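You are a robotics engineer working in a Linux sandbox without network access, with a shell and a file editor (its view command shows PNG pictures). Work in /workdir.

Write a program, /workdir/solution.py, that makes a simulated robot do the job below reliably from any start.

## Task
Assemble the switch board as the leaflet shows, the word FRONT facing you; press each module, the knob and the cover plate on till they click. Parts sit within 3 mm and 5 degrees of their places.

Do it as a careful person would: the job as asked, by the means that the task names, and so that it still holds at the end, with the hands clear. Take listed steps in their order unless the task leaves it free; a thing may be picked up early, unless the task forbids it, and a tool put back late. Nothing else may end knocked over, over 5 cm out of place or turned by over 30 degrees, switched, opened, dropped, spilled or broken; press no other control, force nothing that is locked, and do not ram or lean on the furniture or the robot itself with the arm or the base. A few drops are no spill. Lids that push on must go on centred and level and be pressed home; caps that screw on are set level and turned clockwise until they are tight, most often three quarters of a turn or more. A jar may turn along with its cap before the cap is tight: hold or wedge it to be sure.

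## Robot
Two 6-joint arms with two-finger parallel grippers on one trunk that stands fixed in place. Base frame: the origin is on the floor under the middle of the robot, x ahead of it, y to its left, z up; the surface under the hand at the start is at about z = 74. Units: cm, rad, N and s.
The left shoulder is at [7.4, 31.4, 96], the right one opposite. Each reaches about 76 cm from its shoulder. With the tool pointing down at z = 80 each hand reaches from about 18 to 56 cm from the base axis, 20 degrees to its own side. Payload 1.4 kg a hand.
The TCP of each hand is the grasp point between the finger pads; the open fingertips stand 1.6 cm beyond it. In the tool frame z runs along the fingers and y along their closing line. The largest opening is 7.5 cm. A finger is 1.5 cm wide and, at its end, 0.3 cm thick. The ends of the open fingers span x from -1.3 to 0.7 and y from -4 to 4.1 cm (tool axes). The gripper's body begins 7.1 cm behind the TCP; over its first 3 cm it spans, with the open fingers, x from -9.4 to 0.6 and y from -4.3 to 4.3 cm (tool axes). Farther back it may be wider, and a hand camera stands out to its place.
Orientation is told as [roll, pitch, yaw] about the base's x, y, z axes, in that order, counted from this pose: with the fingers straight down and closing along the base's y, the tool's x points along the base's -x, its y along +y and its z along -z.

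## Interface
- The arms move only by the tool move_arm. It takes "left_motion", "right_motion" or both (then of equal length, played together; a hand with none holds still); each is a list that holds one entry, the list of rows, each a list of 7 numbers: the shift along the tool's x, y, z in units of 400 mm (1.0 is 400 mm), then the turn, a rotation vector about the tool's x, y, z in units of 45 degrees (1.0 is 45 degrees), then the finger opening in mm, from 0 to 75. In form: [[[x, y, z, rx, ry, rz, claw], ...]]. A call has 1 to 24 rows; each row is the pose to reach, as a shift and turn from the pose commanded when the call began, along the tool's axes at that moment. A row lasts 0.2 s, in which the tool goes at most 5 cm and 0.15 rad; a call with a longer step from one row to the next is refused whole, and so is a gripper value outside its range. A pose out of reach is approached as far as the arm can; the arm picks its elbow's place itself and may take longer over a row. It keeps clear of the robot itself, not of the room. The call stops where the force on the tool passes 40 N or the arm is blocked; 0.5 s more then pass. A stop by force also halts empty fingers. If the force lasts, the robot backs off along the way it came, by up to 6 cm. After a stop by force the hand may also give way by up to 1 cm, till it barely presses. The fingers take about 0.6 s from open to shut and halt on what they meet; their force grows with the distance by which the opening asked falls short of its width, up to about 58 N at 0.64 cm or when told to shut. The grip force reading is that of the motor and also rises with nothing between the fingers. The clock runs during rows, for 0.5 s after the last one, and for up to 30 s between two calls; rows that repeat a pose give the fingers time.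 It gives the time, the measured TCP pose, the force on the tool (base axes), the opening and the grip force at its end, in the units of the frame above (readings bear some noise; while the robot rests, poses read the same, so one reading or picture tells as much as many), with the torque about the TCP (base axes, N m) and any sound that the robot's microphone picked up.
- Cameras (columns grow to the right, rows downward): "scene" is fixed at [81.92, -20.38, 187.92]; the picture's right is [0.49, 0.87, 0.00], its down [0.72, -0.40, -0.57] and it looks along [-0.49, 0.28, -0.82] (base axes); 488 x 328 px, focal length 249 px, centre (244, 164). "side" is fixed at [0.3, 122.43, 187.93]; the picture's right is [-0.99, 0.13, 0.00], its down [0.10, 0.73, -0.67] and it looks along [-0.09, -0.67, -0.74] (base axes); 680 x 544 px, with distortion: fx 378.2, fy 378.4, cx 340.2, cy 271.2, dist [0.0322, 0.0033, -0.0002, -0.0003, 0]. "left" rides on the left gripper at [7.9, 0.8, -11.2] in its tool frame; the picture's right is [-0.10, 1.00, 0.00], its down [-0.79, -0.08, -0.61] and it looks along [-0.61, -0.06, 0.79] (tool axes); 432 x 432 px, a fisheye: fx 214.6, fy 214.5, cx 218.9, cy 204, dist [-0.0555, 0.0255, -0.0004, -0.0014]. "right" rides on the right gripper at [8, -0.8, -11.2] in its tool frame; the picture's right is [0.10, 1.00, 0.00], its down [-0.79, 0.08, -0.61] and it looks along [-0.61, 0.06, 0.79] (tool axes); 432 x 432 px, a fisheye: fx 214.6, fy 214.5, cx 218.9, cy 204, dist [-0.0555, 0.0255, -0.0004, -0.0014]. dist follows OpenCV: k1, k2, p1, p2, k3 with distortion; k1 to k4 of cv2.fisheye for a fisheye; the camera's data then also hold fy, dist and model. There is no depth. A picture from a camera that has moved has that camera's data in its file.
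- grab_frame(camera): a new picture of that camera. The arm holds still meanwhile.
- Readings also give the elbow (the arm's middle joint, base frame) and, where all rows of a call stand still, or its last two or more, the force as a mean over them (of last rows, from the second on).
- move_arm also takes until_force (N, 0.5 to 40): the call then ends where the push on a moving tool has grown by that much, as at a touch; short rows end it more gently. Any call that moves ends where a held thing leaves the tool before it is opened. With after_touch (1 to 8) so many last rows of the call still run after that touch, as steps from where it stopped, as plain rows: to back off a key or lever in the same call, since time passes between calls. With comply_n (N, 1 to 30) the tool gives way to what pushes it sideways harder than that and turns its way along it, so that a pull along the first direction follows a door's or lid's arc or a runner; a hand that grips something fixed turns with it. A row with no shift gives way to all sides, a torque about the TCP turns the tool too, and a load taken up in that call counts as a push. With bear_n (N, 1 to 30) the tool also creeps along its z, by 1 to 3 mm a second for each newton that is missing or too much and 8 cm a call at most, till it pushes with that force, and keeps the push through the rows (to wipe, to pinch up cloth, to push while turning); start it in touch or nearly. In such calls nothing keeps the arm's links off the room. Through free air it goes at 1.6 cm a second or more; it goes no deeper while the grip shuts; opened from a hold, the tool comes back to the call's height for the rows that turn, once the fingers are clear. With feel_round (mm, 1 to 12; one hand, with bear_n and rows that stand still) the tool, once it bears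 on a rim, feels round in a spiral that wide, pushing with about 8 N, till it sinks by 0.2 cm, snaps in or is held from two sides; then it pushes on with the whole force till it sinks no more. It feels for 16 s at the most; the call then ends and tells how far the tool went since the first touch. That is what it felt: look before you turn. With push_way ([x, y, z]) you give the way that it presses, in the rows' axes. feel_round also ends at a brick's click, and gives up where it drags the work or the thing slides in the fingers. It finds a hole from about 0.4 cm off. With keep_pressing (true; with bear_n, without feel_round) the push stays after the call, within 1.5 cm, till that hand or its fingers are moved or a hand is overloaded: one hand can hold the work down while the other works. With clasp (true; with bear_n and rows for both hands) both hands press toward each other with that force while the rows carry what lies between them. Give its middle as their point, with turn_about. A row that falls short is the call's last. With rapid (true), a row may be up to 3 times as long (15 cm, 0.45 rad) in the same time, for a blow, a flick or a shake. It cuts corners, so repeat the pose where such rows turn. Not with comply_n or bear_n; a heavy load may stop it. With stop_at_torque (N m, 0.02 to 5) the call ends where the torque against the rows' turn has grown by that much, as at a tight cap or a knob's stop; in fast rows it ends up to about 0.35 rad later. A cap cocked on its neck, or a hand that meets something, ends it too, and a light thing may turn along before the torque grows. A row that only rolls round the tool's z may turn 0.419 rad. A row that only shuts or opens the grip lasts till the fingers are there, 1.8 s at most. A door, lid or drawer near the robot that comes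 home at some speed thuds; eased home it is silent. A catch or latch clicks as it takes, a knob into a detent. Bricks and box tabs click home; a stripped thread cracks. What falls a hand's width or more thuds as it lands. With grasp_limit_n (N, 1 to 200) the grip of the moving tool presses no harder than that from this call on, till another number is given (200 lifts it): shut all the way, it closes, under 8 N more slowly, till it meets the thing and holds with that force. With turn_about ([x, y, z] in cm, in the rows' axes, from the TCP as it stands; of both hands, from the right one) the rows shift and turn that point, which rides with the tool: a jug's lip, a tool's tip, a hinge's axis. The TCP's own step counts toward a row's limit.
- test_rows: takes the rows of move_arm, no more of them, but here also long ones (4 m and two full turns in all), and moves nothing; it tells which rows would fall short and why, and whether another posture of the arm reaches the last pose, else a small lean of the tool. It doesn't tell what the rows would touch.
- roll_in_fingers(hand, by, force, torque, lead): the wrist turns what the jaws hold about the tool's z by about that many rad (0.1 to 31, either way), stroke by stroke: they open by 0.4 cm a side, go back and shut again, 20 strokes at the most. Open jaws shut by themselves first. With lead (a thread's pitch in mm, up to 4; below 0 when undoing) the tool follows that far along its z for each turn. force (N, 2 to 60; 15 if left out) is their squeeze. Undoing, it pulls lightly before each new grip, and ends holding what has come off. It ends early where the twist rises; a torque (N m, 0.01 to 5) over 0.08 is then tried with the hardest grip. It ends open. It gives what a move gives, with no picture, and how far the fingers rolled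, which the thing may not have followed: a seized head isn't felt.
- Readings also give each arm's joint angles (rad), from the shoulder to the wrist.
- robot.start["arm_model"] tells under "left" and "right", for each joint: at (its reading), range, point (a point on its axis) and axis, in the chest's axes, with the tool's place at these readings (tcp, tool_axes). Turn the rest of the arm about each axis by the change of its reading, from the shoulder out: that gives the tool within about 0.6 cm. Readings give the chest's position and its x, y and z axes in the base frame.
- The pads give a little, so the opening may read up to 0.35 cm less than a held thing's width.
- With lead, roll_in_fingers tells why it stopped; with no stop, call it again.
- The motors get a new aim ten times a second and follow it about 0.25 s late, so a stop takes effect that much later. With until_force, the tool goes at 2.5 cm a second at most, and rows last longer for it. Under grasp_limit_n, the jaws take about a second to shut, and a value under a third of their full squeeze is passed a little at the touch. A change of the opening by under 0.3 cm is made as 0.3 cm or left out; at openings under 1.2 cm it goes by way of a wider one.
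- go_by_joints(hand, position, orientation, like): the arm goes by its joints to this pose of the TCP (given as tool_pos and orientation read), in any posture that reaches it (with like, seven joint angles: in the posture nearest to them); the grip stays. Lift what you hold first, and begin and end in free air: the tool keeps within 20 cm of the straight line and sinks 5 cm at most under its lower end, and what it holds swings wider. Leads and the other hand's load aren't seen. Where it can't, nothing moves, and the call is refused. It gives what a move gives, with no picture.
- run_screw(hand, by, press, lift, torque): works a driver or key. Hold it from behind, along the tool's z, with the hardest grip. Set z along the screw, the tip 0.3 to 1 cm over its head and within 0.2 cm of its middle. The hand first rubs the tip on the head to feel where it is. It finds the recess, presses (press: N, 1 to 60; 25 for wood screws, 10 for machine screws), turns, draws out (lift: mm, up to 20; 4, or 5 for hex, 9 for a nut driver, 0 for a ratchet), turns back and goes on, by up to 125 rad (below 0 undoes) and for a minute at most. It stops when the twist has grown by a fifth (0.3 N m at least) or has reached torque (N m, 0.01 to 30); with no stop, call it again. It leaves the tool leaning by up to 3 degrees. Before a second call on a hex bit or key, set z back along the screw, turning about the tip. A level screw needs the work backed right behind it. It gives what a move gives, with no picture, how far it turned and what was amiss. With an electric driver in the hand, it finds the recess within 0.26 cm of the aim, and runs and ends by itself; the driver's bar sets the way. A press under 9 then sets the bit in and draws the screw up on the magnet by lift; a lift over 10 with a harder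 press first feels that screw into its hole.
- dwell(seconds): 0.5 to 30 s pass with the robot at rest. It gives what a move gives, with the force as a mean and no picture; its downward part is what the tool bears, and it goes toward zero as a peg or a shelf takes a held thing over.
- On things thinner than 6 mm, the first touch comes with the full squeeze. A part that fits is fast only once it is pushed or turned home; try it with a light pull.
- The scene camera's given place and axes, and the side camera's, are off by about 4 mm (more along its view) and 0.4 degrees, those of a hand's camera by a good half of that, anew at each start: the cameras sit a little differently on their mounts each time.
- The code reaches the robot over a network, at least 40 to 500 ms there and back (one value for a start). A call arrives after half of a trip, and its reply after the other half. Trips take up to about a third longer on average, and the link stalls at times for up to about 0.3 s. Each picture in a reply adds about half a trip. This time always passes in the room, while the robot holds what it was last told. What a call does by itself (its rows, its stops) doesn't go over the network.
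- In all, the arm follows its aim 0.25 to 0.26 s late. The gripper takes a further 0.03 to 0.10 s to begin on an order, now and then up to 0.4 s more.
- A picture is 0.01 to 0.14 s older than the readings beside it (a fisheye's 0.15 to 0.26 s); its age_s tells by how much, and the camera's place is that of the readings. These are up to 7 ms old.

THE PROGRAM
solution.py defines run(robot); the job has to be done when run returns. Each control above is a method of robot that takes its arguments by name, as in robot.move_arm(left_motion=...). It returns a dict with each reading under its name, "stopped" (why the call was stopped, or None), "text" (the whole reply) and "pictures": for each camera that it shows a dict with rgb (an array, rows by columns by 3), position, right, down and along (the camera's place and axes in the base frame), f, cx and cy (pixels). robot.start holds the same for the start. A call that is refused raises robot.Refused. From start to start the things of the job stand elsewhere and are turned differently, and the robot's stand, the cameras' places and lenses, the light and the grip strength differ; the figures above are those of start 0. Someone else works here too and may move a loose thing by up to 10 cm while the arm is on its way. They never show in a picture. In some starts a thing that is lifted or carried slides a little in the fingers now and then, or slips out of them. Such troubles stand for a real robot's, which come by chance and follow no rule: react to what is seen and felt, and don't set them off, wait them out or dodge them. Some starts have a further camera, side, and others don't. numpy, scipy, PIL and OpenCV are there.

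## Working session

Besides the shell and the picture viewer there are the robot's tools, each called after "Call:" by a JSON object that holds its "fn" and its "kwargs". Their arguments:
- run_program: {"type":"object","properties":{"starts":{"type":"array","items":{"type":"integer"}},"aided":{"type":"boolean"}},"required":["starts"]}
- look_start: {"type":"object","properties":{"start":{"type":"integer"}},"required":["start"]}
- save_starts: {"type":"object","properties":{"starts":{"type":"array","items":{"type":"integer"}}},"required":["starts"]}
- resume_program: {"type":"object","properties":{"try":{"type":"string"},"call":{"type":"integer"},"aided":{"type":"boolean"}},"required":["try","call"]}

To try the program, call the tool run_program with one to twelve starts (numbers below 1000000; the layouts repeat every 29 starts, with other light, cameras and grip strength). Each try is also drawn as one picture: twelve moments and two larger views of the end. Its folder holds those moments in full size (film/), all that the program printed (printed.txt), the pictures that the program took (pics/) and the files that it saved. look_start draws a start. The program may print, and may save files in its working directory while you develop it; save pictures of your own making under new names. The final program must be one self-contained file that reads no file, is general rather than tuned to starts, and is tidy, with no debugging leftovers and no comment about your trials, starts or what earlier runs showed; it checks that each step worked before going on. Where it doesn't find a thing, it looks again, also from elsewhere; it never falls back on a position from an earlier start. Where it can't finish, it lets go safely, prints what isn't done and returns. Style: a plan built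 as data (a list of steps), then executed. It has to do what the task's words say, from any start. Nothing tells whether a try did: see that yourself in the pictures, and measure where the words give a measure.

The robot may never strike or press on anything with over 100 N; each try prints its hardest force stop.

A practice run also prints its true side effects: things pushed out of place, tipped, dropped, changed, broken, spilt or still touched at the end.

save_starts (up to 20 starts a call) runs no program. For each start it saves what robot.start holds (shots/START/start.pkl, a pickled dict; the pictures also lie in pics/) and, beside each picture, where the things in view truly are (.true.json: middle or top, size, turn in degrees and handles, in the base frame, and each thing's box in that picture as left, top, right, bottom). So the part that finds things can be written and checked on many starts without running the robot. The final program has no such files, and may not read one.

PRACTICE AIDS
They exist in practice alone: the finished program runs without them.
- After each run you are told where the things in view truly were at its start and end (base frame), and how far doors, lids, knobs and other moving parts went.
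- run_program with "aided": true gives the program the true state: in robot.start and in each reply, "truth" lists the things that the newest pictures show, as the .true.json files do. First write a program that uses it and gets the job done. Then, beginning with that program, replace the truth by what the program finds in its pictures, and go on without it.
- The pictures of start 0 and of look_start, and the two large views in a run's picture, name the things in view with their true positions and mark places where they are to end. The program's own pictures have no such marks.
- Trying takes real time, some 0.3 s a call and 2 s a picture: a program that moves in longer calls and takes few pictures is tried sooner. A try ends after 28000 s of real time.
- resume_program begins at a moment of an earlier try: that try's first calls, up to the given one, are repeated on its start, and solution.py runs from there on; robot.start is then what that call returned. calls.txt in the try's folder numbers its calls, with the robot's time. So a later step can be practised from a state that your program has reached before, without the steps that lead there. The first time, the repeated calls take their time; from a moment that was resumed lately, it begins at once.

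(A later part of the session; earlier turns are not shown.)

```bash
cd /workdir && ls -la . src dev && wc -l src/*.py && cat mk.sh && cat src/a_geometry.py src/b_parts.py
```

```text
.:
total 92
drwxr-xr-x  9 agent agent  4096 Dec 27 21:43 .
drwxr-xr-x 22 root  root   4096 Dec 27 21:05 ..
drwxr-xr-x  2 agent agent  4096 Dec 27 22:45 dev
-rwxr-xr-x  1 agent agent   104 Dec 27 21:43 mk.sh
drwxr-xr-x  2 agent agent  4096 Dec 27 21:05 pics
drwxr-xr-x 26 agent agent  4096 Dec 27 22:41 runs
drwxr-xr-x 31 agent agent  4096 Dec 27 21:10 shots
-rw-r--r--  1 agent agent 47664 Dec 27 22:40 solution.py
drwxr-xr-x  2 agent agent  4096 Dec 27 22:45 src
drwxr-xr-x  3 agent agent  4096 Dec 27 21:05 start0
-rw-r--r--  1 agent agent   692 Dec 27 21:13 tools.py
drwxr-xr-x  2 agent agent  4096 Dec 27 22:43 v

dev:
total 132
drwxr-xr-x 2 agent agent 4096 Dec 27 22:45 .
drwxr-xr-x 9 agent agent 4096 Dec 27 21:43 ..
-rw-r--r-- 1 agent agent 1583 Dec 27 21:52 aid.py
-rw-r--r-- 1 agent agent 1789 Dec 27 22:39 col0.py
-rw-r--r-- 1 agent agent 2027 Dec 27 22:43 col1.py
-rw-r--r-- 1 agent agent 1479 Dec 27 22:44 col2.py
-rw-r--r-- 1 agent agent 1553 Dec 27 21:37 devlib.py
-rw-r--r-- 1 agent agent 2469 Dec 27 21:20 dims.py
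-rw-r--r-- 1 agent agent  864 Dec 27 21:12 e1.py
-rw-r--r-- 1 agent agent 1195 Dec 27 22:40 e10.py
-rw-r--r-- 1 agent agent 1965 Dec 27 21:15 e2.py
-rw-r--r-- 1 agent agent 1833 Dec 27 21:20 e3.py
-rw-r--r-- 1 agent agent 1289 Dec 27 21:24 e4.py
-rw-r--r-- 1 agent agent 1234 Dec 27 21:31 e5.py
-rw-r--r-- 1 agent agent 2776 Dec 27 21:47 e6.py
-rw-r--r-- 1 agent agent 2215 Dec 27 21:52 e7.py
-rw-r--r-- 1 agent agent 2481 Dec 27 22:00 e8.py
-rw-r--r-- 1 agent agent 5245 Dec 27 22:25 e9.py
-rw-r--r-- 1 agent agent 6159 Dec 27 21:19 fit0.py
-rw-r--r-- 1 agent agent 2848 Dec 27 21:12 kin0.py
-rw-r--r-- 1 agent agent 1417 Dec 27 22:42 label.py
-rw-r--r-- 1 agent agent  768 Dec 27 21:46 load.py
-rw-r--r-- 1 agent agent  191 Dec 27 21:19 load0.py
-rw-r--r-- 1 agent agent  497 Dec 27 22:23 moved.py
-rw-r--r-- 1 agent agent 1552 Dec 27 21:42 plantest.py
-rw-r--r-- 1 agent agent 5146 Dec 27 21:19 shape0.py
-rw-r--r-- 1 agent agent  355 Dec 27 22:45 show.py
-rw-r--r-- 1 agent agent 1826 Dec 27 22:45 spy.py
-rw-r--r-- 1 agent agent  314 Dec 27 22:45 sup.py
-rw-r--r-- 1 agent agent  283 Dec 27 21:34 truth.py

src:
total 80
drwxr-xr-x 2 agent agent 4096 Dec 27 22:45 .
drwxr-xr-x 9 agent agent 4096 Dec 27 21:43 ..
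-rw-r--r-- 1 agent agent 2531 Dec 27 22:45 a_geometry.py
-rw-r--r-- 1 agent agent 8453 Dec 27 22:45 b_parts.py
-rw-r--r-- 1 agent agent 7136 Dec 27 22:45 c0_view.py
-rw-r--r-- 1 agent agent 5908 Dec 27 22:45 c1_fit.py
-rw-r--r-- 1 agent agent 7288 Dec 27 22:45 c2_find.py
-rw-r--r-- 1 agent agent 3233 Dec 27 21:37 d0_kinematics.py
-rw-r--r-- 1 agent agent 6765 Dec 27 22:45 d1_arm.py
-rw-r--r-- 1 agent agent 8549 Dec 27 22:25 e_grasp.py
-rw-r--r-- 1 agent agent 5127 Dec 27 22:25 f_bench.py
   98 src/a_geometry.py
  168 src/b_parts.py
  139 src/c0_view.py
   89 src/c1_fit.py
  132 src/c2_find.py
   62 src/d0_kinematics.py
  136 src/d1_arm.py
  149 src/e_grasp.py
  118 src/f_bench.py
 1091 total
#!/bin/sh
cd /workdir; cat src/*.py > solution.py; for f in "$@"; do cat dev/$f.py >> solution.py; done
import cmath
import functools
import math
import re
from collections import namedtuple
from dataclasses import dataclass

import cv2
import numpy as np
from scipy.linalg import block_diag
from scipy.spatial.transform import Rotation

# ---------------------------------------------------------------- geometry (cm, degrees)

X, Y, Z = np.eye(3)
FINGERS_DOWN = np.diag([-1.0, 1.0, -1.0])


def turn(vector):
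    """The rotation matrix of a rotation vector (rad)."""
    return cv2.Rodrigues(np.asarray(vector, float))[0]


def turn_vector(rotation):
    sine = 0.5 * (rotation - rotation.T)[[2, 0, 1], [1, 2, 0]]
    angle = math.atan2(np.linalg.norm(sine), (np.trace(rotation) - 1) / 2)
    return sine / np.sinc(angle / math.pi) if angle < 3 else Rotation.from_matrix(rotation).as_rotvec()


def square(matrix):
    """The rotation nearest to a matrix."""
    left, _, right = np.linalg.svd(matrix)
    return left @ right


def about(axis, degrees):
    return turn(np.asarray(axis) * math.radians(degrees))


def pose(rotation=None, place=(0, 0, 0)):
    matrix = np.eye(4)
    if rotation is not None:
        matrix[:3, :3] = rotation
    matrix[:3, 3] = place
    return matrix


def inverse(matrix):
    return pose(matrix[:3, :3].T, -matrix[:3, :3].T @ matrix[:3, 3])


def apply(matrix, points):
    return np.asarray(points, float) @ matrix[:3, :3].T + matrix[:3, 3]


def shifted(matrix, shift):
    return pose(matrix[:3, :3], matrix[:3, 3] + shift)


def turned(matrix, rotation, pivot):
    """A pose after a rotation about a point."""
    return pose(rotation @ matrix[:3, :3], pivot + rotation @ (matrix[:3, 3] - pivot))


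def difference(a, b):
    """The shift and the turn (rad) that lead from pose b to pose a."""
    return np.r_[a[:3, 3] - b[:3, 3], turn_vector(a[:3, :3] @ b[:3, :3].T)]


def nudged(matrix, change):
    return pose(square(turn(change[3:]) @ matrix[:3, :3]), matrix[:3, 3] + change[:3])


def blend(a, b, share):
    return nudged(a, share * difference(b, a))


def apart(a, b):
    """Distance and angle between two poses."""
    change = difference(a, b)
    return float(np.linalg.norm(change[:3])), math.degrees(np.linalg.norm(change[3:]))


def heading(vector):
    return math.degrees(math.atan2(vector[1], vector[0]))


def wrap(degrees, period=360):
    return (degrees + period / 2) % period - period / 2


def unit(vectors):
    return vectors / np.maximum(np.linalg.norm(vectors, axis=-1, keepdims=True), 1e-9)


def reach2d(a, b):
    return math.hypot(a[0] - b[0], a[1] - b[1])


# ---------------------------------------------------------------- the things of the job

WHITE, RED, GREEN, DARK, CREAM, SHADE, TEAL, WOOD = range(8)
Solid = namedtuple("Solid", "low high paint round")
Grip = namedtuple("Grip", "point axis width depths")


@dataclass(eq=False)
class Kind:
    name: str
    shape: "Shape"
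    rests: list
    symmetry: int
    grips: list


def box(width, length, bottom, top, paint, x=0.0, y=0.0):
    return Solid((x - width / 2, y - length / 2, bottom), (x + width / 2, y + length / 2, top), paint, False)


def disc(diameter, bottom, top, paint, x=0.0, y=0.0):
    return box(diameter, diameter, bottom, top, paint, x, y)._replace(round=True)


def outline(solid, spacing):
    """Points along a solid's edges, with the edges' directions."""
    low, high = np.array(solid.low), np.array(solid.high)
    levels = (high[2],) if high[2] - low[2] < 0.05 else (low[2], high[2])
    if solid.round:
        radius = (high[0] - low[0]) / 2
        angles = np.linspace(0, 2 * math.pi, max(8, int(7 * radius / spacing)), endpoint=False)
        ring = np.c_[np.cos(angles), np.sin(angles), 0 * angles]
        return np.vstack([np.c_[radius * ring + [*(low + high)[:2] / 2, z], np.cross(Z, ring)] for z in levels])
    lines = []
    for axis in range(len(levels) + 1):
        spans = [(low[0], high[0]), (low[1], high[1]), levels]
        count = max(1, int((high[axis] - low[axis]) / spacing))
        spans[axis] = low[axis] + (high[axis] - low[axis]) * (np.arange(count) + 0.5) / count
        points = np.stack(np.meshgrid(*spans), -1).reshape(-1, 3)
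        lines.append(np.c_[points, np.tile(np.eye(3)[axis], (len(points), 1))])
    return np.vstack(lines)


class Shape:
    """A rigid thing made of boxes and upright cylinders; SHADE patches stand for holes."""

    def __init__(self, solids, spacing=0.25, bulk=None):
        self.solids, self.bulk = solids, Shape(bulk) if bulk else self
        self.low, self.high, self.paint, self.round = (np.array(column) for column in zip(*solids))
        self.bounds = np.array([self.low.min(0), self.high.max(0)])
        self.middle = self.bounds.mean(0)
        self.radius = np.linalg.norm(self.bounds[1] - self.middle)
        self.points, self.tangents = np.hsplit(np.vstack([outline(solid, spacing) for solid in solids]), 2)

    def cast(self, origin, rays):
        """Where rays first meet the shape: the distance, the solid and the axis of the face."""
        rays = np.where(np.abs(rays) < 1e-9, 1e-9, rays)
        a, b = ((corner - origin).T[:, :, None] / rays.T[:, None] for corner in (self.low, self.high))
        enter, leave = np.minimum(a, b), np.maximum(a, b)
        for index in np.flatnonzero(self.round):
            offset = (origin - (self.low[index] + self.high[index]) / 2)[:2]
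            radius = (self.high[index, 0] - self.low[index, 0]) / 2
            level, along = (rays[:, :2] ** 2).sum(1), rays[:, :2] @ offset
            root = along ** 2 - level * (offset @ offset - radius ** 2)
            half = np.where(root > 0, np.sqrt(np.abs(root)), -1.0)
            enter[:2, index], leave[:2, index] = (-along - half) / level, (-along + half) / level
        near = enter.max(0)
        near = np.where((near < leave.min(0)) & (near > 0), near, np.inf)
        solid, ray = near.argmin(0), np.arange(len(rays))
        return near[solid, ray], solid, enter[:, solid, ray].argmax(0)

    def distance(self, points):
        """How far points lie outside the shape."""
        half = (self.high - self.low) / 2
        beyond = np.abs(points[..., None, :] - self.low - half) - half
        radial = np.linalg.norm((beyond + half)[..., self.round, :2], axis=-1) - half[self.round, 0]
        beyond[..., self.round, :2] = np.stack([radial, np.minimum(radial, 0)], -1)
        outside = np.linalg.norm(np.maximum(beyond, 0), axis=-1) + np.minimum(beyond.max(-1), 0)
        holes = self.paint == SHADE
        in_hole = -beyond[..., holes, :2].max(-1).min(-1, initial=np.inf)
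        return np.maximum(outside[..., ~holes].min(-1), in_hole)


TABLE = 74.0
PITCH, BACK_ROW, FRONT_ROW = 2.25, 3.85, -3.85
FRAME_TOP, BODY, HEAD_TOP, KNOB_TOP, COVER_TOP = 4.0, 2.2, 3.25, 1.7, 0.8
TRAY_FLOOR, RAILS = 0.4, 2.2
SLOTS = [(-2.5, BACK_ROW, 1), (-1.5, BACK_ROW, 1), (-0.5, BACK_ROW, 1), (0.5, BACK_ROW, 1), (2, BACK_ROW, 2),
         (-2.5, FRONT_ROW, 1), (-1.5, FRONT_ROW, 1), (0, FRONT_ROW, 2), (1.5, FRONT_ROW, 1), (2.5, FRONT_ROW, 1)]
UPRIGHT, ON_SIDE, ON_END, ON_HEAD = np.eye(3), about(Y, 85), about(X, 83.5), about(Y, 180)


def module_kind(name, pitches, paint, marks=(), symmetry=2):
    width, middle = pitches * PITCH - 0.06, (BODY + HEAD_TOP) / 2
    solids = [box(pitches * PITCH - 0.45, 4.0, 0, BODY, DARK), box(width, 4.5, BODY, HEAD_TOP, paint), *marks]
    grips = [Grip((0, 0, middle), Y, 4.5, (0.55, -0.1)), Grip((0, 0, middle), X, width, (0.55,)),
             Grip((0, 0, HEAD_TOP / 2), Z, HEAD_TOP + 0.1, (0.5, -0.1))]
    rests = [UPRIGHT, ON_SIDE, ON_SIDE.T, ON_END, ON_END.T, ON_HEAD]
    return Kind(name, Shape(solids, bulk=[box(width, 4.5, 0, HEAD_TOP + 0.1, DARK), *marks]), rests, symmetry, grips)


def knob_kind():
    solids = [disc(2.7, 0, KNOB_TOP, DARK), disc(1.6, KNOB_TOP, KNOB_TOP + 0.01, WHITE)]
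    grips = [Grip((0, 0, KNOB_TOP / 2), about(Z, angle) @ Y, 2.7, (0.3, -0.2, -0.55)) for angle in range(0, 180, 15)]
    grips.append(Grip((0, 0, KNOB_TOP / 2), Z, KNOB_TOP, (0.5,)))
    return Kind("knob", Shape(solids), [UPRIGHT, about(Y, 90), ON_HEAD], 24, grips)


def frame_kind():
    solids = [box(17, 15.2, 0, FRAME_TOP, CREAM)]
    solids += [box(pitches * PITCH - 0.3, 4.12, FRAME_TOP, FRAME_TOP + 0.01, SHADE, column * PITCH, row)
               for column, row, pitches in SLOTS]
    grips = [Grip((0, -6.76, 3.2), Y, 1.69, (0.3,)), Grip((4.5, 6.76, 3.2), Y, 1.69, (0.3,))]
    grips += [Grip((x, row, 3.2), X, 1.9, (0.3,)) for x in (-7.55, 7.55) for row in (BACK_ROW, FRONT_ROW)]
    return Kind("frame", Shape(solids, 0.4), [UPRIGHT], 1, grips)


def cover_kind():
    solids = [box(2.41, 17, 0, COVER_TOP, WOOD, x) for x in (-8.19, 8.19)] + [box(14, 2.88, 0, COVER_TOP, WOOD)]
    solids += [box(14, 2.22, 0, COVER_TOP, WOOD, 0, y) for y in (-7.39, 7.39)]
    grips = [Grip((0, 0, COVER_TOP / 2), Y, 2.88, (0.1,))]
    grips += [Grip((x, row, COVER_TOP / 2), X, 2.41, (0.1,)) for x in (-8.19, 8.19) for row in (BACK_ROW, FRONT_ROW)]
    return Kind("cover", Shape(solids, 0.4), [UPRIGHT], 2, grips)


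def tray_kind(name, width, length):
    solids = [box(width - 0.7, length - 0.7, 0, TRAY_FLOOR, TEAL)]
    solids += [box(0.35, length - 2, 0, 1.4, TEAL, side * (width - 0.35) / 2) for side in (-1, 1)]
    solids += [box(width - 2, 0.35, 0, 1.4, TEAL, 0, side * (length - 0.35) / 2) for side in (-1, 1)]
    return Kind(name, Shape(solids, 0.9), [UPRIGHT], 2, [])


WHITE_SWITCH = module_kind("white switch", 1, WHITE)
RED_SWITCH = module_kind("red switch", 1, RED)
PILOT_LIGHT = module_kind("pilot light", 1, GREEN)
BLANK = module_kind("blank", 1, DARK)
REGULATOR = module_kind("fan regulator", 2, WHITE, [disc(0.55, HEAD_TOP, 4.3, DARK)])
OUTLET = module_kind("outlet", 2, WHITE, [disc(size, HEAD_TOP, HEAD_TOP + 0.01, DARK, x, y) for size, x, y in
                                          ((0.7, 0, 1.17), (0.5, -0.95, -0.87), (0.5, 0.95, -0.87))], 1)
KNOB, FRAME, COVER = knob_kind(), frame_kind(), cover_kind()
MODULE_TRAY, COVER_TRAY = tray_kind("module tray", 27, 25), tray_kind("cover tray", 25, 25)
TRAYS = [MODULE_TRAY, COVER_TRAY]
PARTS = [WHITE_SWITCH, RED_SWITCH, PILOT_LIGHT, BLANK, REGULATOR, OUTLET, KNOB]

RESTING = (0.8, 0.8, 0.03, 0.003, 0.003, 0.15)
IN_HAND = (0.025, 0.15, 0.3, 0.02, 0.08, 0.02)
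ANYHOW = (0.5, 0.5, 0.8, 0.06, 0.06, 0.1)


class Thing:
    """A thing, where it is taken to be, and how far a picture may change that (cm, rad)."""

    def __init__(self, kind, place=None, slack=RESTING, shape=None):
        self.kind, self.pose, self.slack, self.shape = kind, place, slack, shape or kind.shape

    def at(self, place):
        return Thing(self.kind, place, shape=self.shape)

    @property
    def middle(self):
        return apply(self.pose, self.shape.middle)


def resting(kind, rotation, spot, floor):
    """The pose of a thing that lies on a floor with its middle over a spot."""
    middle = rotation @ kind.shape.middle
    return pose(rotation, (spot[0] - middle[0], spot[1] - middle[1], floor - (kind.shape.points @ rotation[2]).min()))
```

```bash
cd /workdir && cat src/c0_view.py src/c1_fit.py
```

```text
# ---------------------------------------------------------------- pictures

FINGER = [(-0.7, 1.6, 0.3), (-2.1, 0.1, 0.8), (-3.5, -1.4, 1.35), (-5.3, -3.4, 2.6), (-9.6, -5.0, 3.0), (-9.6, -8, 3.0)]
FINGER_FRONT, FINGERTIP, PADS = 0.65, 1.6, (0, 0, 1.1)
GRIPPER_ROW, SIGHT = 268, 40.0

# For each paint: the share, mean and spread of its tones in light, shade and gloss, measured from the table's tone.
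PAINT_TONES = {
    WHITE: [(0.89, (-0.31, 0.29, 0.59), (0.03, 0.03, 0.32)), (0.11, (-0.33, 0.31, -0.18), (0.04, 0.05, 0.27))],
    RED: [(0.85, (0.70, 0.24, -0.36), (0.15, 0.05, 0.4)), (0.15, (0.3, 0.3, -0.4), (0.2, 0.05, 0.6))],
    GREEN: [(0.7, (-1.12, -0.2, -0.1), (0.14, 0.08, 0.4)), (0.3, (-0.71, 0.04, 0.06), (0.16, 0.13, 0.50))],
    DARK: [(0.57, (-0.33, 0.35, -0.3), (0.03, 0.03, 0.34)), (0.43, (-0.36, 0.37, -1.2), (0.07, 0.06, 0.4))],
    CREAM: [(0.89, (-0.28, 0.22, 0.70), (0.025, 0.03, 0.19)), (0.11, (-0.26, 0.18, 0.11), (0.03, 0.03, 0.26))],
    SHADE: [(0.79, (-0.26, 0.17, -0.22), (0.03, 0.04, 0.32)), (0.21, (-0.19, 0.12, -0.30), (0.05, 0.04, 0.27))],
    TEAL: [(0.65, (-0.72, 0.39, -0.32), (0.06, 0.03, 0.25)), (0.23, (-0.55, 0.38, 0.01), (0.07, 0.03, 0.23)),
           (0.12, (-0.65, 0.39, -0.91), (0.11, 0.05, 0.31))],
    WOOD: [(0.77, (0.02, -0.03, -0.13), (0.04, 0.07, 0.25)), (0.14, (-0.09, 0.15, 0.21), (0.04, 0.04, 0.18)),
           (0.09, (-0.20, 0.26, 0.61), (0.04, 0.04, 0.21))],
}


def finger_sections(gap, side):
    """The corners of a finger's cross-sections, from its tip to its root."""
    return np.array([[(x, side * (gap / 2 + y), z) for x in (back, FINGER_FRONT) for y in (0, thickness)]
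                     for back, z, thickness in FINGER])


def sample(image, pixels):
    pixels = pixels.astype(np.float32)
    return cv2.remap(image, pixels[..., 0], pixels[..., 1], cv2.INTER_LINEAR)


def tones(rgb):
    """Redness, blueness and brightness, all logarithmic."""
    levels = np.log(rgb + np.float32(6))
    return np.dstack([levels[..., 0] - levels[..., 1], levels[..., 2] - levels[..., 1], levels.mean(2)])


def wood_tone(picture):
    """The tone of the table in a picture: the measure for that camera's colours."""
    every = tones(picture["rgb"][:GRIPPER_ROW]).reshape(-1, 3)
    return np.median(every[(every[:, 0] > 0.15) & (every[:, 1] < -0.1)], axis=0)


def paint_odds(tone):
    """For each pixel, how likely each paint is, as a share of the likeliest one."""
    odds = np.full((*tone.shape[:2], len(PAINT_TONES)), 0.02, np.float32)
    for paint, clusters in PAINT_TONES.items():
        for share, mean, spread in clusters:
            squares = np.square((tone - np.float32(mean)) / np.float32(spread)) @ np.ones(3, np.float32)
            odds[..., paint] += share / math.prod(spread) * np.exp(-0.5 * np.minimum(squares, 80))
    return odds / odds.max(2, keepdims=True)


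def camera_reading(picture):
    return pose(square(np.array([picture["right"], picture["down"], picture["along"]]).T), picture["position"])


class View:
    """A picture of a hand's camera, and the true pose of that hand as far as it is known."""

    def __init__(self, picture, mount, tool, gap, wood):
        self.rgb = picture["rgb"]
        self.focus = np.array([picture["f"], picture["fy"]])
        self.centre = np.array([picture["cx"], picture["cy"]])
        self.lens = [*picture["dist"][::-1], 1]
        self.mount, self.tool = mount, tool
        self.image = cv2.GaussianBlur(self.rgb.astype(np.float32), (0, 0), 0.6)
        self.free = self.free_pixels(gap)
        self.odds = paint_odds(tones(self.image) - wood)
        self.scores = np.log(self.odds + 0.03) * self.free[..., None]

    @property
    def camera(self):
        return self.tool @ self.mount

    def project(self, points):
        """The pixels of points in the camera's frame."""
        off_axis = np.hypot(points[..., 0], points[..., 1]) + 1e-9
        angle = np.arctan2(off_axis, points[..., 2])
        scale = angle * np.polyval(self.lens, angle ** 2) / off_axis
        return points[..., :2] * scale[..., None] * self.focus + self.centre

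    def rays(self, pixels):
        offset = (pixels - self.centre) / self.focus
        angle = bent = np.linalg.norm(offset, axis=-1) + 1e-9
        for _ in range(3):
            angle = bent / np.polyval(self.lens, angle ** 2)
        return np.concatenate([offset * (np.sin(angle) / bent)[..., None], np.cos(angle)[..., None]], -1)

    def pixels(self, points):
        return self.project(apply(inverse(self.camera), points))

    def on_level(self, pixels, height):
        """Where the rays of pixels meet a level plane."""
        rays = self.rays(pixels) @ self.camera[:3, :3].T
        return self.camera[:3, 3] + rays * (height - self.camera[2, 3]) / np.minimum(rays[..., 2:], -1e-3)

    def free_pixels(self, gap):
        """The part of the picture that lies within the lens and beside the fingers."""
        free = np.zeros(self.rgb.shape[:2], np.uint8)
        cv2.circle(free, np.rint(self.centre).astype(int), 226, 1, -1)
        free[:3], free[GRIPPER_ROW:] = 0, 0
        for side in (-1, 1):
            corners = np.rint(self.project(apply(inverse(self.mount), finger_sections(gap, side)))).astype(np.int32)
            for pair in zip(corners, corners[1:]):
                cv2.fillConvexPoly(free, cv2.convexHull(np.vstack(pair)), 0)
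        return cv2.erode(free, np.ones((7, 7), np.uint8)).astype(np.float32)

    def shows(self, pixels):
        return sample(self.free, pixels.reshape(1, -1, 2))[0] > 0.99

    def share_in_sight(self, thing):
        points = apply(inverse(self.camera) @ thing.pose, thing.shape.points)
        return np.mean(self.shows(self.project(points)) & (np.linalg.norm(points, axis=1) < SIGHT))

    def gains(self, pixels, things):
        """How much better each paint would explain pixels than the things do, and how far off these are."""
        distance, _, paint, _ = self.cast(things, self.rays(pixels))
        column, row = np.clip(np.rint(pixels).astype(int), 0, len(self.scores) - 1).T
        return self.scores[row, column] - self.scores[row, column, paint][:, None], distance

    def cast(self, things, rays):
        """For each ray: the distance, the thing, the paint and the face that it meets."""
        distance = np.full(len(rays), np.inf)
        who, paint, face = (np.full(len(rays), value) for value in (-1, WOOD, -1))
        for number, thing in enumerate(things):
            camera = inverse(thing.pose) @ self.camera
            local, middle = rays @ camera[:3, :3].T, thing.shape.middle - camera[:3, 3]
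            near = np.flatnonzero(middle @ middle - (local @ middle) ** 2 < thing.shape.radius ** 2)
            if len(near):
                length, solid, axis = thing.shape.cast(camera[:3, 3], local[near])
                first = length < distance[near]
                near, solid = near[first], solid[first]
                distance[near], who[near] = length[first], number
                paint[near], face[near] = thing.shape.paint[solid], axis[first]
        paint[(paint == CREAM) & (face != 2)] = SHADE
        return distance, who, paint, face

# ---------------------------------------------------------------- laying the things' edges on a picture

Edges = namedtuple("Edges", "owner points pixels normals before after")


def visible_edges(view, things, others=()):
    """The edge points of things that the picture should show, with the paints on their two sides."""
    owner = np.concatenate([np.full(len(thing.shape.points), number) for number, thing in enumerate(things)])
    points = np.vstack([thing.shape.points for thing in things])
    poses = [inverse(view.camera) @ thing.pose for thing in things]
    seen = np.vstack([apply(place, thing.shape.points) for place, thing in zip(poses, things)])
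    tangents = np.vstack([thing.shape.tangents @ place[:3, :3].T for place, thing in zip(poses, things)])
    pixels = view.project(seen)
    keep = view.shows(pixels) & (np.linalg.norm(seen, axis=1) < SIGHT)
    owner, points, seen, tangents, pixels = (column[keep] for column in (owner, points, seen, tangents, pixels))
    normals = unit(view.project(seen + 0.01 * tangents) - pixels)[:, ::-1] * (1, -1)
    rays = np.vstack([unit(seen), view.rays(pixels - 1.3 * normals), view.rays(pixels + 1.3 * normals)])
    distance, who, paint, face = (column.reshape(3, -1) for column in view.cast([*things, *others], rays))
    crease = (face[1] != face[2]) & (paint[1] <= DARK)
    keep = (distance[0] > np.linalg.norm(seen, axis=1) - 0.06) & ((paint[1] != paint[2]) | crease)
    keep &= (who[1] == owner) | (who[2] == owner)
    return Edges(*(column[keep] for column in (owner, points, pixels, normals, paint[1], paint[2])))


def find_edges(view, edges, reach):
    """Across each edge, the offset of the likeliest step in the picture, and how well it fits the paints."""
    steps = np.arange(-reach - 2, reach + 2.01, 0.5)
    line = edges.pixels[:, None] + edges.normals[:, None] * steps[:, None]
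    along = (edges.normals[:, ::-1] * (1, -1))[:, None]
    colours = sum(sample(view.image, line + along * shift) for shift in (-1.2, 0, 1.2)) / 3
    contrast = np.linalg.norm(colours[:, 6:-2] - colours[:, 2:-6], axis=2)
    column, row = np.clip(np.rint(line).astype(int), 0, len(view.image) - 1).transpose(2, 0, 1)
    before = view.odds[row[:, :-8], column[:, :-8], edges.before[:, None]]
    after = view.odds[row[:, 8:], column[:, 8:], edges.after[:, None]]
    offsets = steps[4:-4]
    worth = contrast / (contrast + 15) * (0.1 + before) ** 0.7 * (0.1 + after) ** 0.7 * np.exp(-0.5 * (offsets / reach) ** 2)
    worth = (worth * view.free[row[:, 4:-4], column[:, 4:-4]])[:, 1:-1]
    worth *= (contrast[:, 1:-1] >= contrast[:, :-2]) & (contrast[:, 1:-1] > contrast[:, 2:])
    best, index = worth.argmax(1), np.arange(len(line))
    left, peak, right = (contrast[index, best + step] for step in range(3))
    between = np.clip(0.5 * (left - right) / np.minimum(left - 2 * peak + right, -1e-6), -1, 1)
    return offsets[best + 1] + 0.5 * between, worth[index, best]


def fit(view, things, hand_spread, reaches, others=()):
    """Move the hand and the things till the edges match; returns how unsure the hand's pose is then."""
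    expected_tool, expected = view.tool, [thing.pose for thing in things]
    size = 6 * (len(things) + 1)
    for reach in reaches:
        edges = visible_edges(view, things, others)
        if not len(edges.owner):
            return hand_spread
        offsets, worth = find_edges(view, edges, reach)
        targets, scale = edges.pixels + edges.normals * offsets[:, None], max(0.6, reach / 4)
        for _ in range(2):
            poses, to_camera = np.array([thing.pose for thing in things])[edges.owner], inverse(view.camera)
            points = np.einsum("nij,nj->ni", poses[:, :3, :3], edges.points) + poses[:, :3, 3]
            seen = view.project(apply(to_camera, points) + np.vstack([0 * X, 1e-3 * to_camera[:3, :3].T])[:, None])
            slope = ((seen[1:] - seen[0]) * edges.normals).sum(2).T * 1e3
            miss = ((targets - seen[0]) * edges.normals).sum(1)
            weight = 0.5 * worth / (1 + (miss / scale) ** 2) ** 2 / scale ** 2
            loose = np.array([thing.slack is not IN_HAND for thing in things])[edges.owner]
            rows = np.zeros((len(miss), len(things) + 1, 6))
            rows[:, 0] = -np.c_[slope, np.cross(points - view.tool[:3, 3], slope)] * loose[:, None]
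            rows[np.arange(len(miss)), edges.owner + 1] = np.c_[slope, np.cross(points - poses[:, :3, 3], slope)]
            rows = rows.reshape(-1, size)
            priors = block_diag(np.linalg.inv(hand_spread), *(stiffness(thing, view, reach) for thing in things))
            drift = np.concatenate([difference(view.tool, expected_tool),
                                    *(difference(thing.pose, place) for thing, place in zip(things, expected))])
            normal = rows.T @ (rows * weight[:, None]) + priors
            step = np.linalg.solve(normal, rows.T @ (weight * miss) - priors @ drift).reshape(-1, 6)
            moved = nudged(view.tool, step[0])
            carried, view.tool = moved @ inverse(view.tool), moved
            for number, thing in enumerate(things):
                thing.pose = nudged(thing.pose, step[number + 1])
                if thing.slack is IN_HAND:
                    thing.pose, expected[number] = carried @ thing.pose, carried @ expected[number]
    return np.linalg.inv(normal)[:6, :6]


def stiffness(thing, view, reach):
    """How firmly a thing keeps its pose; in the wide first rounds the scene moves as one."""
    if thing.slack is IN_HAND:
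        at_pads = np.kron(np.eye(2), view.tool[:3, :3].T)
        at_pads[:3, 3:] = np.cross(apply(view.tool, PADS) - thing.pose[:3, 3], view.tool[:3, :3].T)
        return at_pads.T / np.square(thing.slack) @ at_pads
    together = thing.slack is RESTING and reach > 8
    return np.diag(1 / np.square(np.minimum(thing.slack, (0.06, 0.06, 1, 1, 1, 0.015)) if together else thing.slack))
```

```bash
cd /workdir && cat src/c2_find.py src/d0_kinematics.py
```

```text
# ---------------------------------------------------------------- finding things

Search = namedtuple("Search", "kinds paints height cell span step")
SEARCHES = [Search(TRAYS, [TEAL], 0.6, 0.5, 8, 4), Search([FRAME], [CREAM], FRAME_TOP, 0.35, 6, 5),
            Search([COVER], [WOOD], COVER_TOP, 0.35, 6, 4), Search(PARTS, [WHITE, RED, GREEN, DARK], 1.6, 0.17, 2.4, 15)]
WORK_AREA = np.array([(18, -58), (72, 56)])
HAND_KNOWN = np.eye(6) * 1e-10
SUPPORTED = 0.35


def support(view, things, others=()):
    """For each thing: how many points of its edges should show, and how well the picture bears them out."""
    edges = visible_edges(view, things, others)
    worth = find_edges(view, edges, 2)[1] if len(edges.owner) else []
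    counts = np.bincount(edges.owner, minlength=len(things))
    return counts, np.bincount(edges.owner, worth, len(things)) / np.maximum(counts, 1)


def gain(view, thing, others):
    """How much better a thing explains the pixels that it covers than what would be there without it."""
    outline_pixels = view.pixels(apply(thing.pose, thing.shape.points))
    low, high = np.clip([outline_pixels.min(0) - 1, outline_pixels.max(0) + 2], 0, len(view.free)).astype(int)
    stride = 1 + int((high - low).max() / 70)
    pixels = np.mgrid[low[0]:high[0]:stride, low[1]:high[1]:stride].reshape(2, -1).T
    gains, behind = view.gains(pixels, others)
    distance, _, paint, _ = view.cast([thing], view.rays(pixels))
    shown = np.flatnonzero(distance < behind)
    return gains[shown, paint[shown]].sum() * stride ** 2, len(shown) * stride ** 2


def floor_under(spot, kind, others):
    """The height of what a thing would rest on at a spot."""
    for other in others:
        if np.less(np.abs(apply(inverse(other.pose), (*spot[:2], 0))[:2]), other.shape.bounds[1, :2]).all():
            if other.kind in TRAYS and kind not in TRAYS:
                return TABLE + (RAILS if kind is COVER else TRAY_FLOOR)
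            if other.kind is FRAME and kind in PARTS:
                return TABLE + FRAME_TOP
    return TABLE


def guesses(view, search, models, others, spot):
    """Slide each model over the picture round a spot, in all its ways of lying; the best fits come first."""
    floor = floor_under(spot, models[0].kind, others)
    inner = int(1.25 * max(model.shape.radius for model in models) / search.cell) + 3
    slide = int(search.span / search.cell)
    steps = search.cell * np.arange(-inner - slide, inner + slide + 1)
    grid = np.stack(np.meshgrid(spot[0] + steps, spot[1] + steps, floor + search.height), -1)[:, :, 0]
    gains, distance = view.gains(view.pixels(grid).reshape(-1, 2), others)
    hidden = distance.reshape(grid.shape[:2]) < np.linalg.norm(grid - view.camera[:3, 3], axis=2) - 1.5
    gains = np.ascontiguousarray((gains.T.reshape(-1, *hidden.shape) * ~hidden))
    rays = unit(apply(inverse(view.camera), grid[slide:-slide, slide:-slide].reshape(-1, 3)))
    found = []
    for model in models:
        for rest, period in ways_of_lying(model.kind):
            for yaw in range(0, period, search.step):
                guess = model.at(resting(model.kind, about(Z, yaw) @ rest, spot, floor))
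                _, who, paint, _ = (column.reshape(2 * inner + 1, -1) for column in view.cast([guess], rays))
                totals = sum(cv2.matchTemplate(gains[one], np.float32((paint == one) & (who == 0)), cv2.TM_CCORR)
                             for one in np.unique(paint[who == 0]))
                _, total, _, place = cv2.minMaxLoc(totals)
                guess.pose = shifted(guess.pose, search.cell * (np.r_[place, slide] - slide))
                found.append((total, guess))
    return [guess for _, guess in sorted(found, key=lambda entry: -entry[0])]


def ways_of_lying(kind):
    """The rests that differ in look, and for each the turn after which the look repeats."""
    rests = [rest for number, rest in enumerate(kind.rests) if kind.symmetry == 1 or number not in (2, 4) or rest is ON_HEAD]
    return [(rest, 360 // kind.symmetry if abs(rest[2, 2]) > 0.9 else 360) for rest in rests]


def alike(a, b):
    """Whether two guesses come to the same thing in much the same pose."""
    turns = (pose(about(Z, 360 * n / a.kind.symmetry)) for n in range(a.kind.symmetry))
    return a.kind is b.kind and any(np.less(apart(a.pose @ twist, b.pose), (1.5, 25)).all() for twist in turns)


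def recognise(view, search, models, others, spot, tries=7):
    """The thing that lies at a spot, or None."""
    tried, rated = [], []
    for guess in guesses(view, search, models, others, spot):
        if any(alike(guess, other) for other in tried):
            continue
        tried.append(guess.at(guess.pose))
        guess.pose = resting(guess.kind, guess.pose[:3, :3], guess.middle, floor_under(guess.middle, guess.kind, others))
        fit(view, [guess], HAND_KNOWN, (6, 4, 3, 2.5), others)
        (total, area), (counts, supports) = gain(view, guess, others), support(view, [guess], others)
        rated.append((total * supports[0], total / max(area, 1), supports[0], guess))
        if len(tried) == tries:
            break
    DEBUG[:] = sorted(rated, key=lambda entry: -entry[0])
    _, mean_gain, supported, best = max(rated, key=lambda entry: entry[0])
    return best if mean_gain > 0.8 and supported > SUPPORTED else None


def odd_spots(view, search, things):
    """Where the picture has patches of the sought paints that the things don't account for; large ones first."""
    pixels = np.mgrid[0:view.free.shape[1]:2, 0:GRIPPER_ROW:2].T
    places = view.on_level(pixels, TABLE + search.height + TRAY_FLOOR)
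    odd = view.gains(pixels.reshape(-1, 2), things)[0][:, search.paints].max(1).reshape(pixels.shape[:2]) > 2
    distance = np.linalg.norm(places - view.camera[:3, 3], axis=2)
    odd &= (places[..., :2] > WORK_AREA[0]).all(2) & (places[..., :2] < WORK_AREA[1]).all(2) & (distance < SIGHT)
    odd = cv2.morphologyEx(odd.astype(np.uint8), cv2.MORPH_OPEN, np.ones((3, 3), np.uint8))
    areas, points = (2 * distance[odd > 0] / view.focus[0]) ** 2, places[odd > 0]
    spots, radius = [], search.kinds[0].shape.radius
    while len(points):
        centres = points[::1 + len(points) // 400]
        near = np.linalg.norm(centres[:, None] - points, axis=2) < 0.75 * radius
        best = near[(near @ areas).argmax()]
        if areas[best].sum() < 0.25 * radius ** 2:
            break
        spots.append(np.average(points[best], 0, areas[best]))
        left = np.linalg.norm(points - spots[-1], axis=1) > radius
        areas, points = areas[left], points[left]
    return spots


def discover(view, search, models, things):
    """Add the things to the list that the picture shows and the list lacks."""
    tried = []
    while models and len(tried) < 20:
        spots = [spot for spot in odd_spots(view, search, things) if all(reach2d(spot, old) > 1.2 for old in tried)]
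        if not spots:
            return
        tried.append(spots[0])
        if view.share_in_sight(models[0].at(resting(models[0].kind, UPRIGHT, spots[0], TABLE))) > 0.6:
            if thing := recognise(view, search, models, things, spots[0]):
                things.append(thing)
                models = [model for model in models if model.kind in PARTS or model.kind is not thing.kind]
DEBUG=[]

# ---------------------------------------------------------------- arms

JOINTS = [0, 1, 3, 4, 5, 6]
ELBOW_NEARLY_STRAIGHT = 0.5


class Kinematics:
    """One arm: a swing, three pitch joints in one plane, a sideways bend and a roll."""

    def __init__(self, start, side):
        model, chest = start["arm_model"][side], np.array(start["chest position"])
        self.home = np.array(model["at"])[JOINTS]
        self.limits = np.array(model["range"])[JOINTS]
        self.limits[2, 0] = ELBOW_NEARLY_STRAIGHT
        self.points = np.array(model["point"])[JOINTS] + chest
        self.axes = unit(np.array(model["axis"])[JOINTS])
        self.home_tool = pose(square(np.array(model["tool_axes"]).T), np.array(model["tcp"]) + chest)
        self.base, self.ahead = self.points[0], np.cross(self.axes[1], Z)
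        wrist = self.points[5] + self.axes[5] * ((self.points[4] - self.points[5]) @ self.axes[5])
        self.wrist = apply(inverse(self.home_tool), wrist)
        self.links = [self.in_plane(link) for link in np.diff([*self.points[:4], wrist], axis=0)]

    def in_plane(self, vector):
        return complex(vector @ self.ahead, vector[2])

    def chain(self, angles):
        """The tool's pose, and its motion (shift, turn) for each joint."""
        moved, points, axes = np.eye(4), [], []
        for point, axis, change in zip(self.points, self.axes, angles - self.home):
            points.append(apply(moved, point))
            axes.append(moved[:3, :3] @ axis)
            moved = moved @ turned(np.eye(4), turn(axis * change), point)
        tool = moved @ self.home_tool
        return tool, np.hstack([np.cross(axes, tool[:3, 3] - points), axes]).T

    def tool(self, angles):
        return self.chain(angles)[0]

    def angles(self, tool):
        """The joint angles for a pose of the tool; the elbow is straight where the arm is too short."""
        shoulder, upper, fore, hand = self.links
        wrist = apply(tool, self.wrist) - self.base
        swing = wrap(heading(wrist) - heading(self.ahead))
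        back = about(Z, -swing)
        change = back @ tool[:3, :3] @ self.home_tool[:3, :3].T
        roll_axis, side = change @ self.axes[5], self.axes[1]
        bend = math.asin(side @ self.axes[5]) - math.asin(min(1, max(-1, side @ roll_axis)))
        pitch = cmath.phase(self.in_plane(roll_axis) / self.in_plane(self.axes[5]))
        span = self.in_plane(back @ wrist) - shoulder - hand * cmath.rect(1, pitch)
        cosine = (abs(span) ** 2 - abs(upper) ** 2 - abs(fore) ** 2) / (2 * abs(upper * fore))
        elbow = -math.acos(min(1, max(-1, cosine))) - cmath.phase(fore / upper)
        lift = cmath.phase(span / (upper + fore * cmath.rect(1, elbow)))
        rest = turn(-self.axes[4] * bend) @ turn(side * pitch) @ change
        roll = turn_vector(rest) @ self.axes[5]
        angles = self.home + [math.radians(swing) * self.axes[0, 2], -lift, -elbow, lift + elbow - pitch, bend, roll]
        middle = self.limits.mean(1)
        return middle + wrap(angles - middle, 2 * math.pi)

    def margin(self, angles):
        """How far the joints stay from the ends of their ranges (rad)."""
        return np.minimum(angles - self.limits[:, 0], self.limits[:, 1] - angles).min()
```

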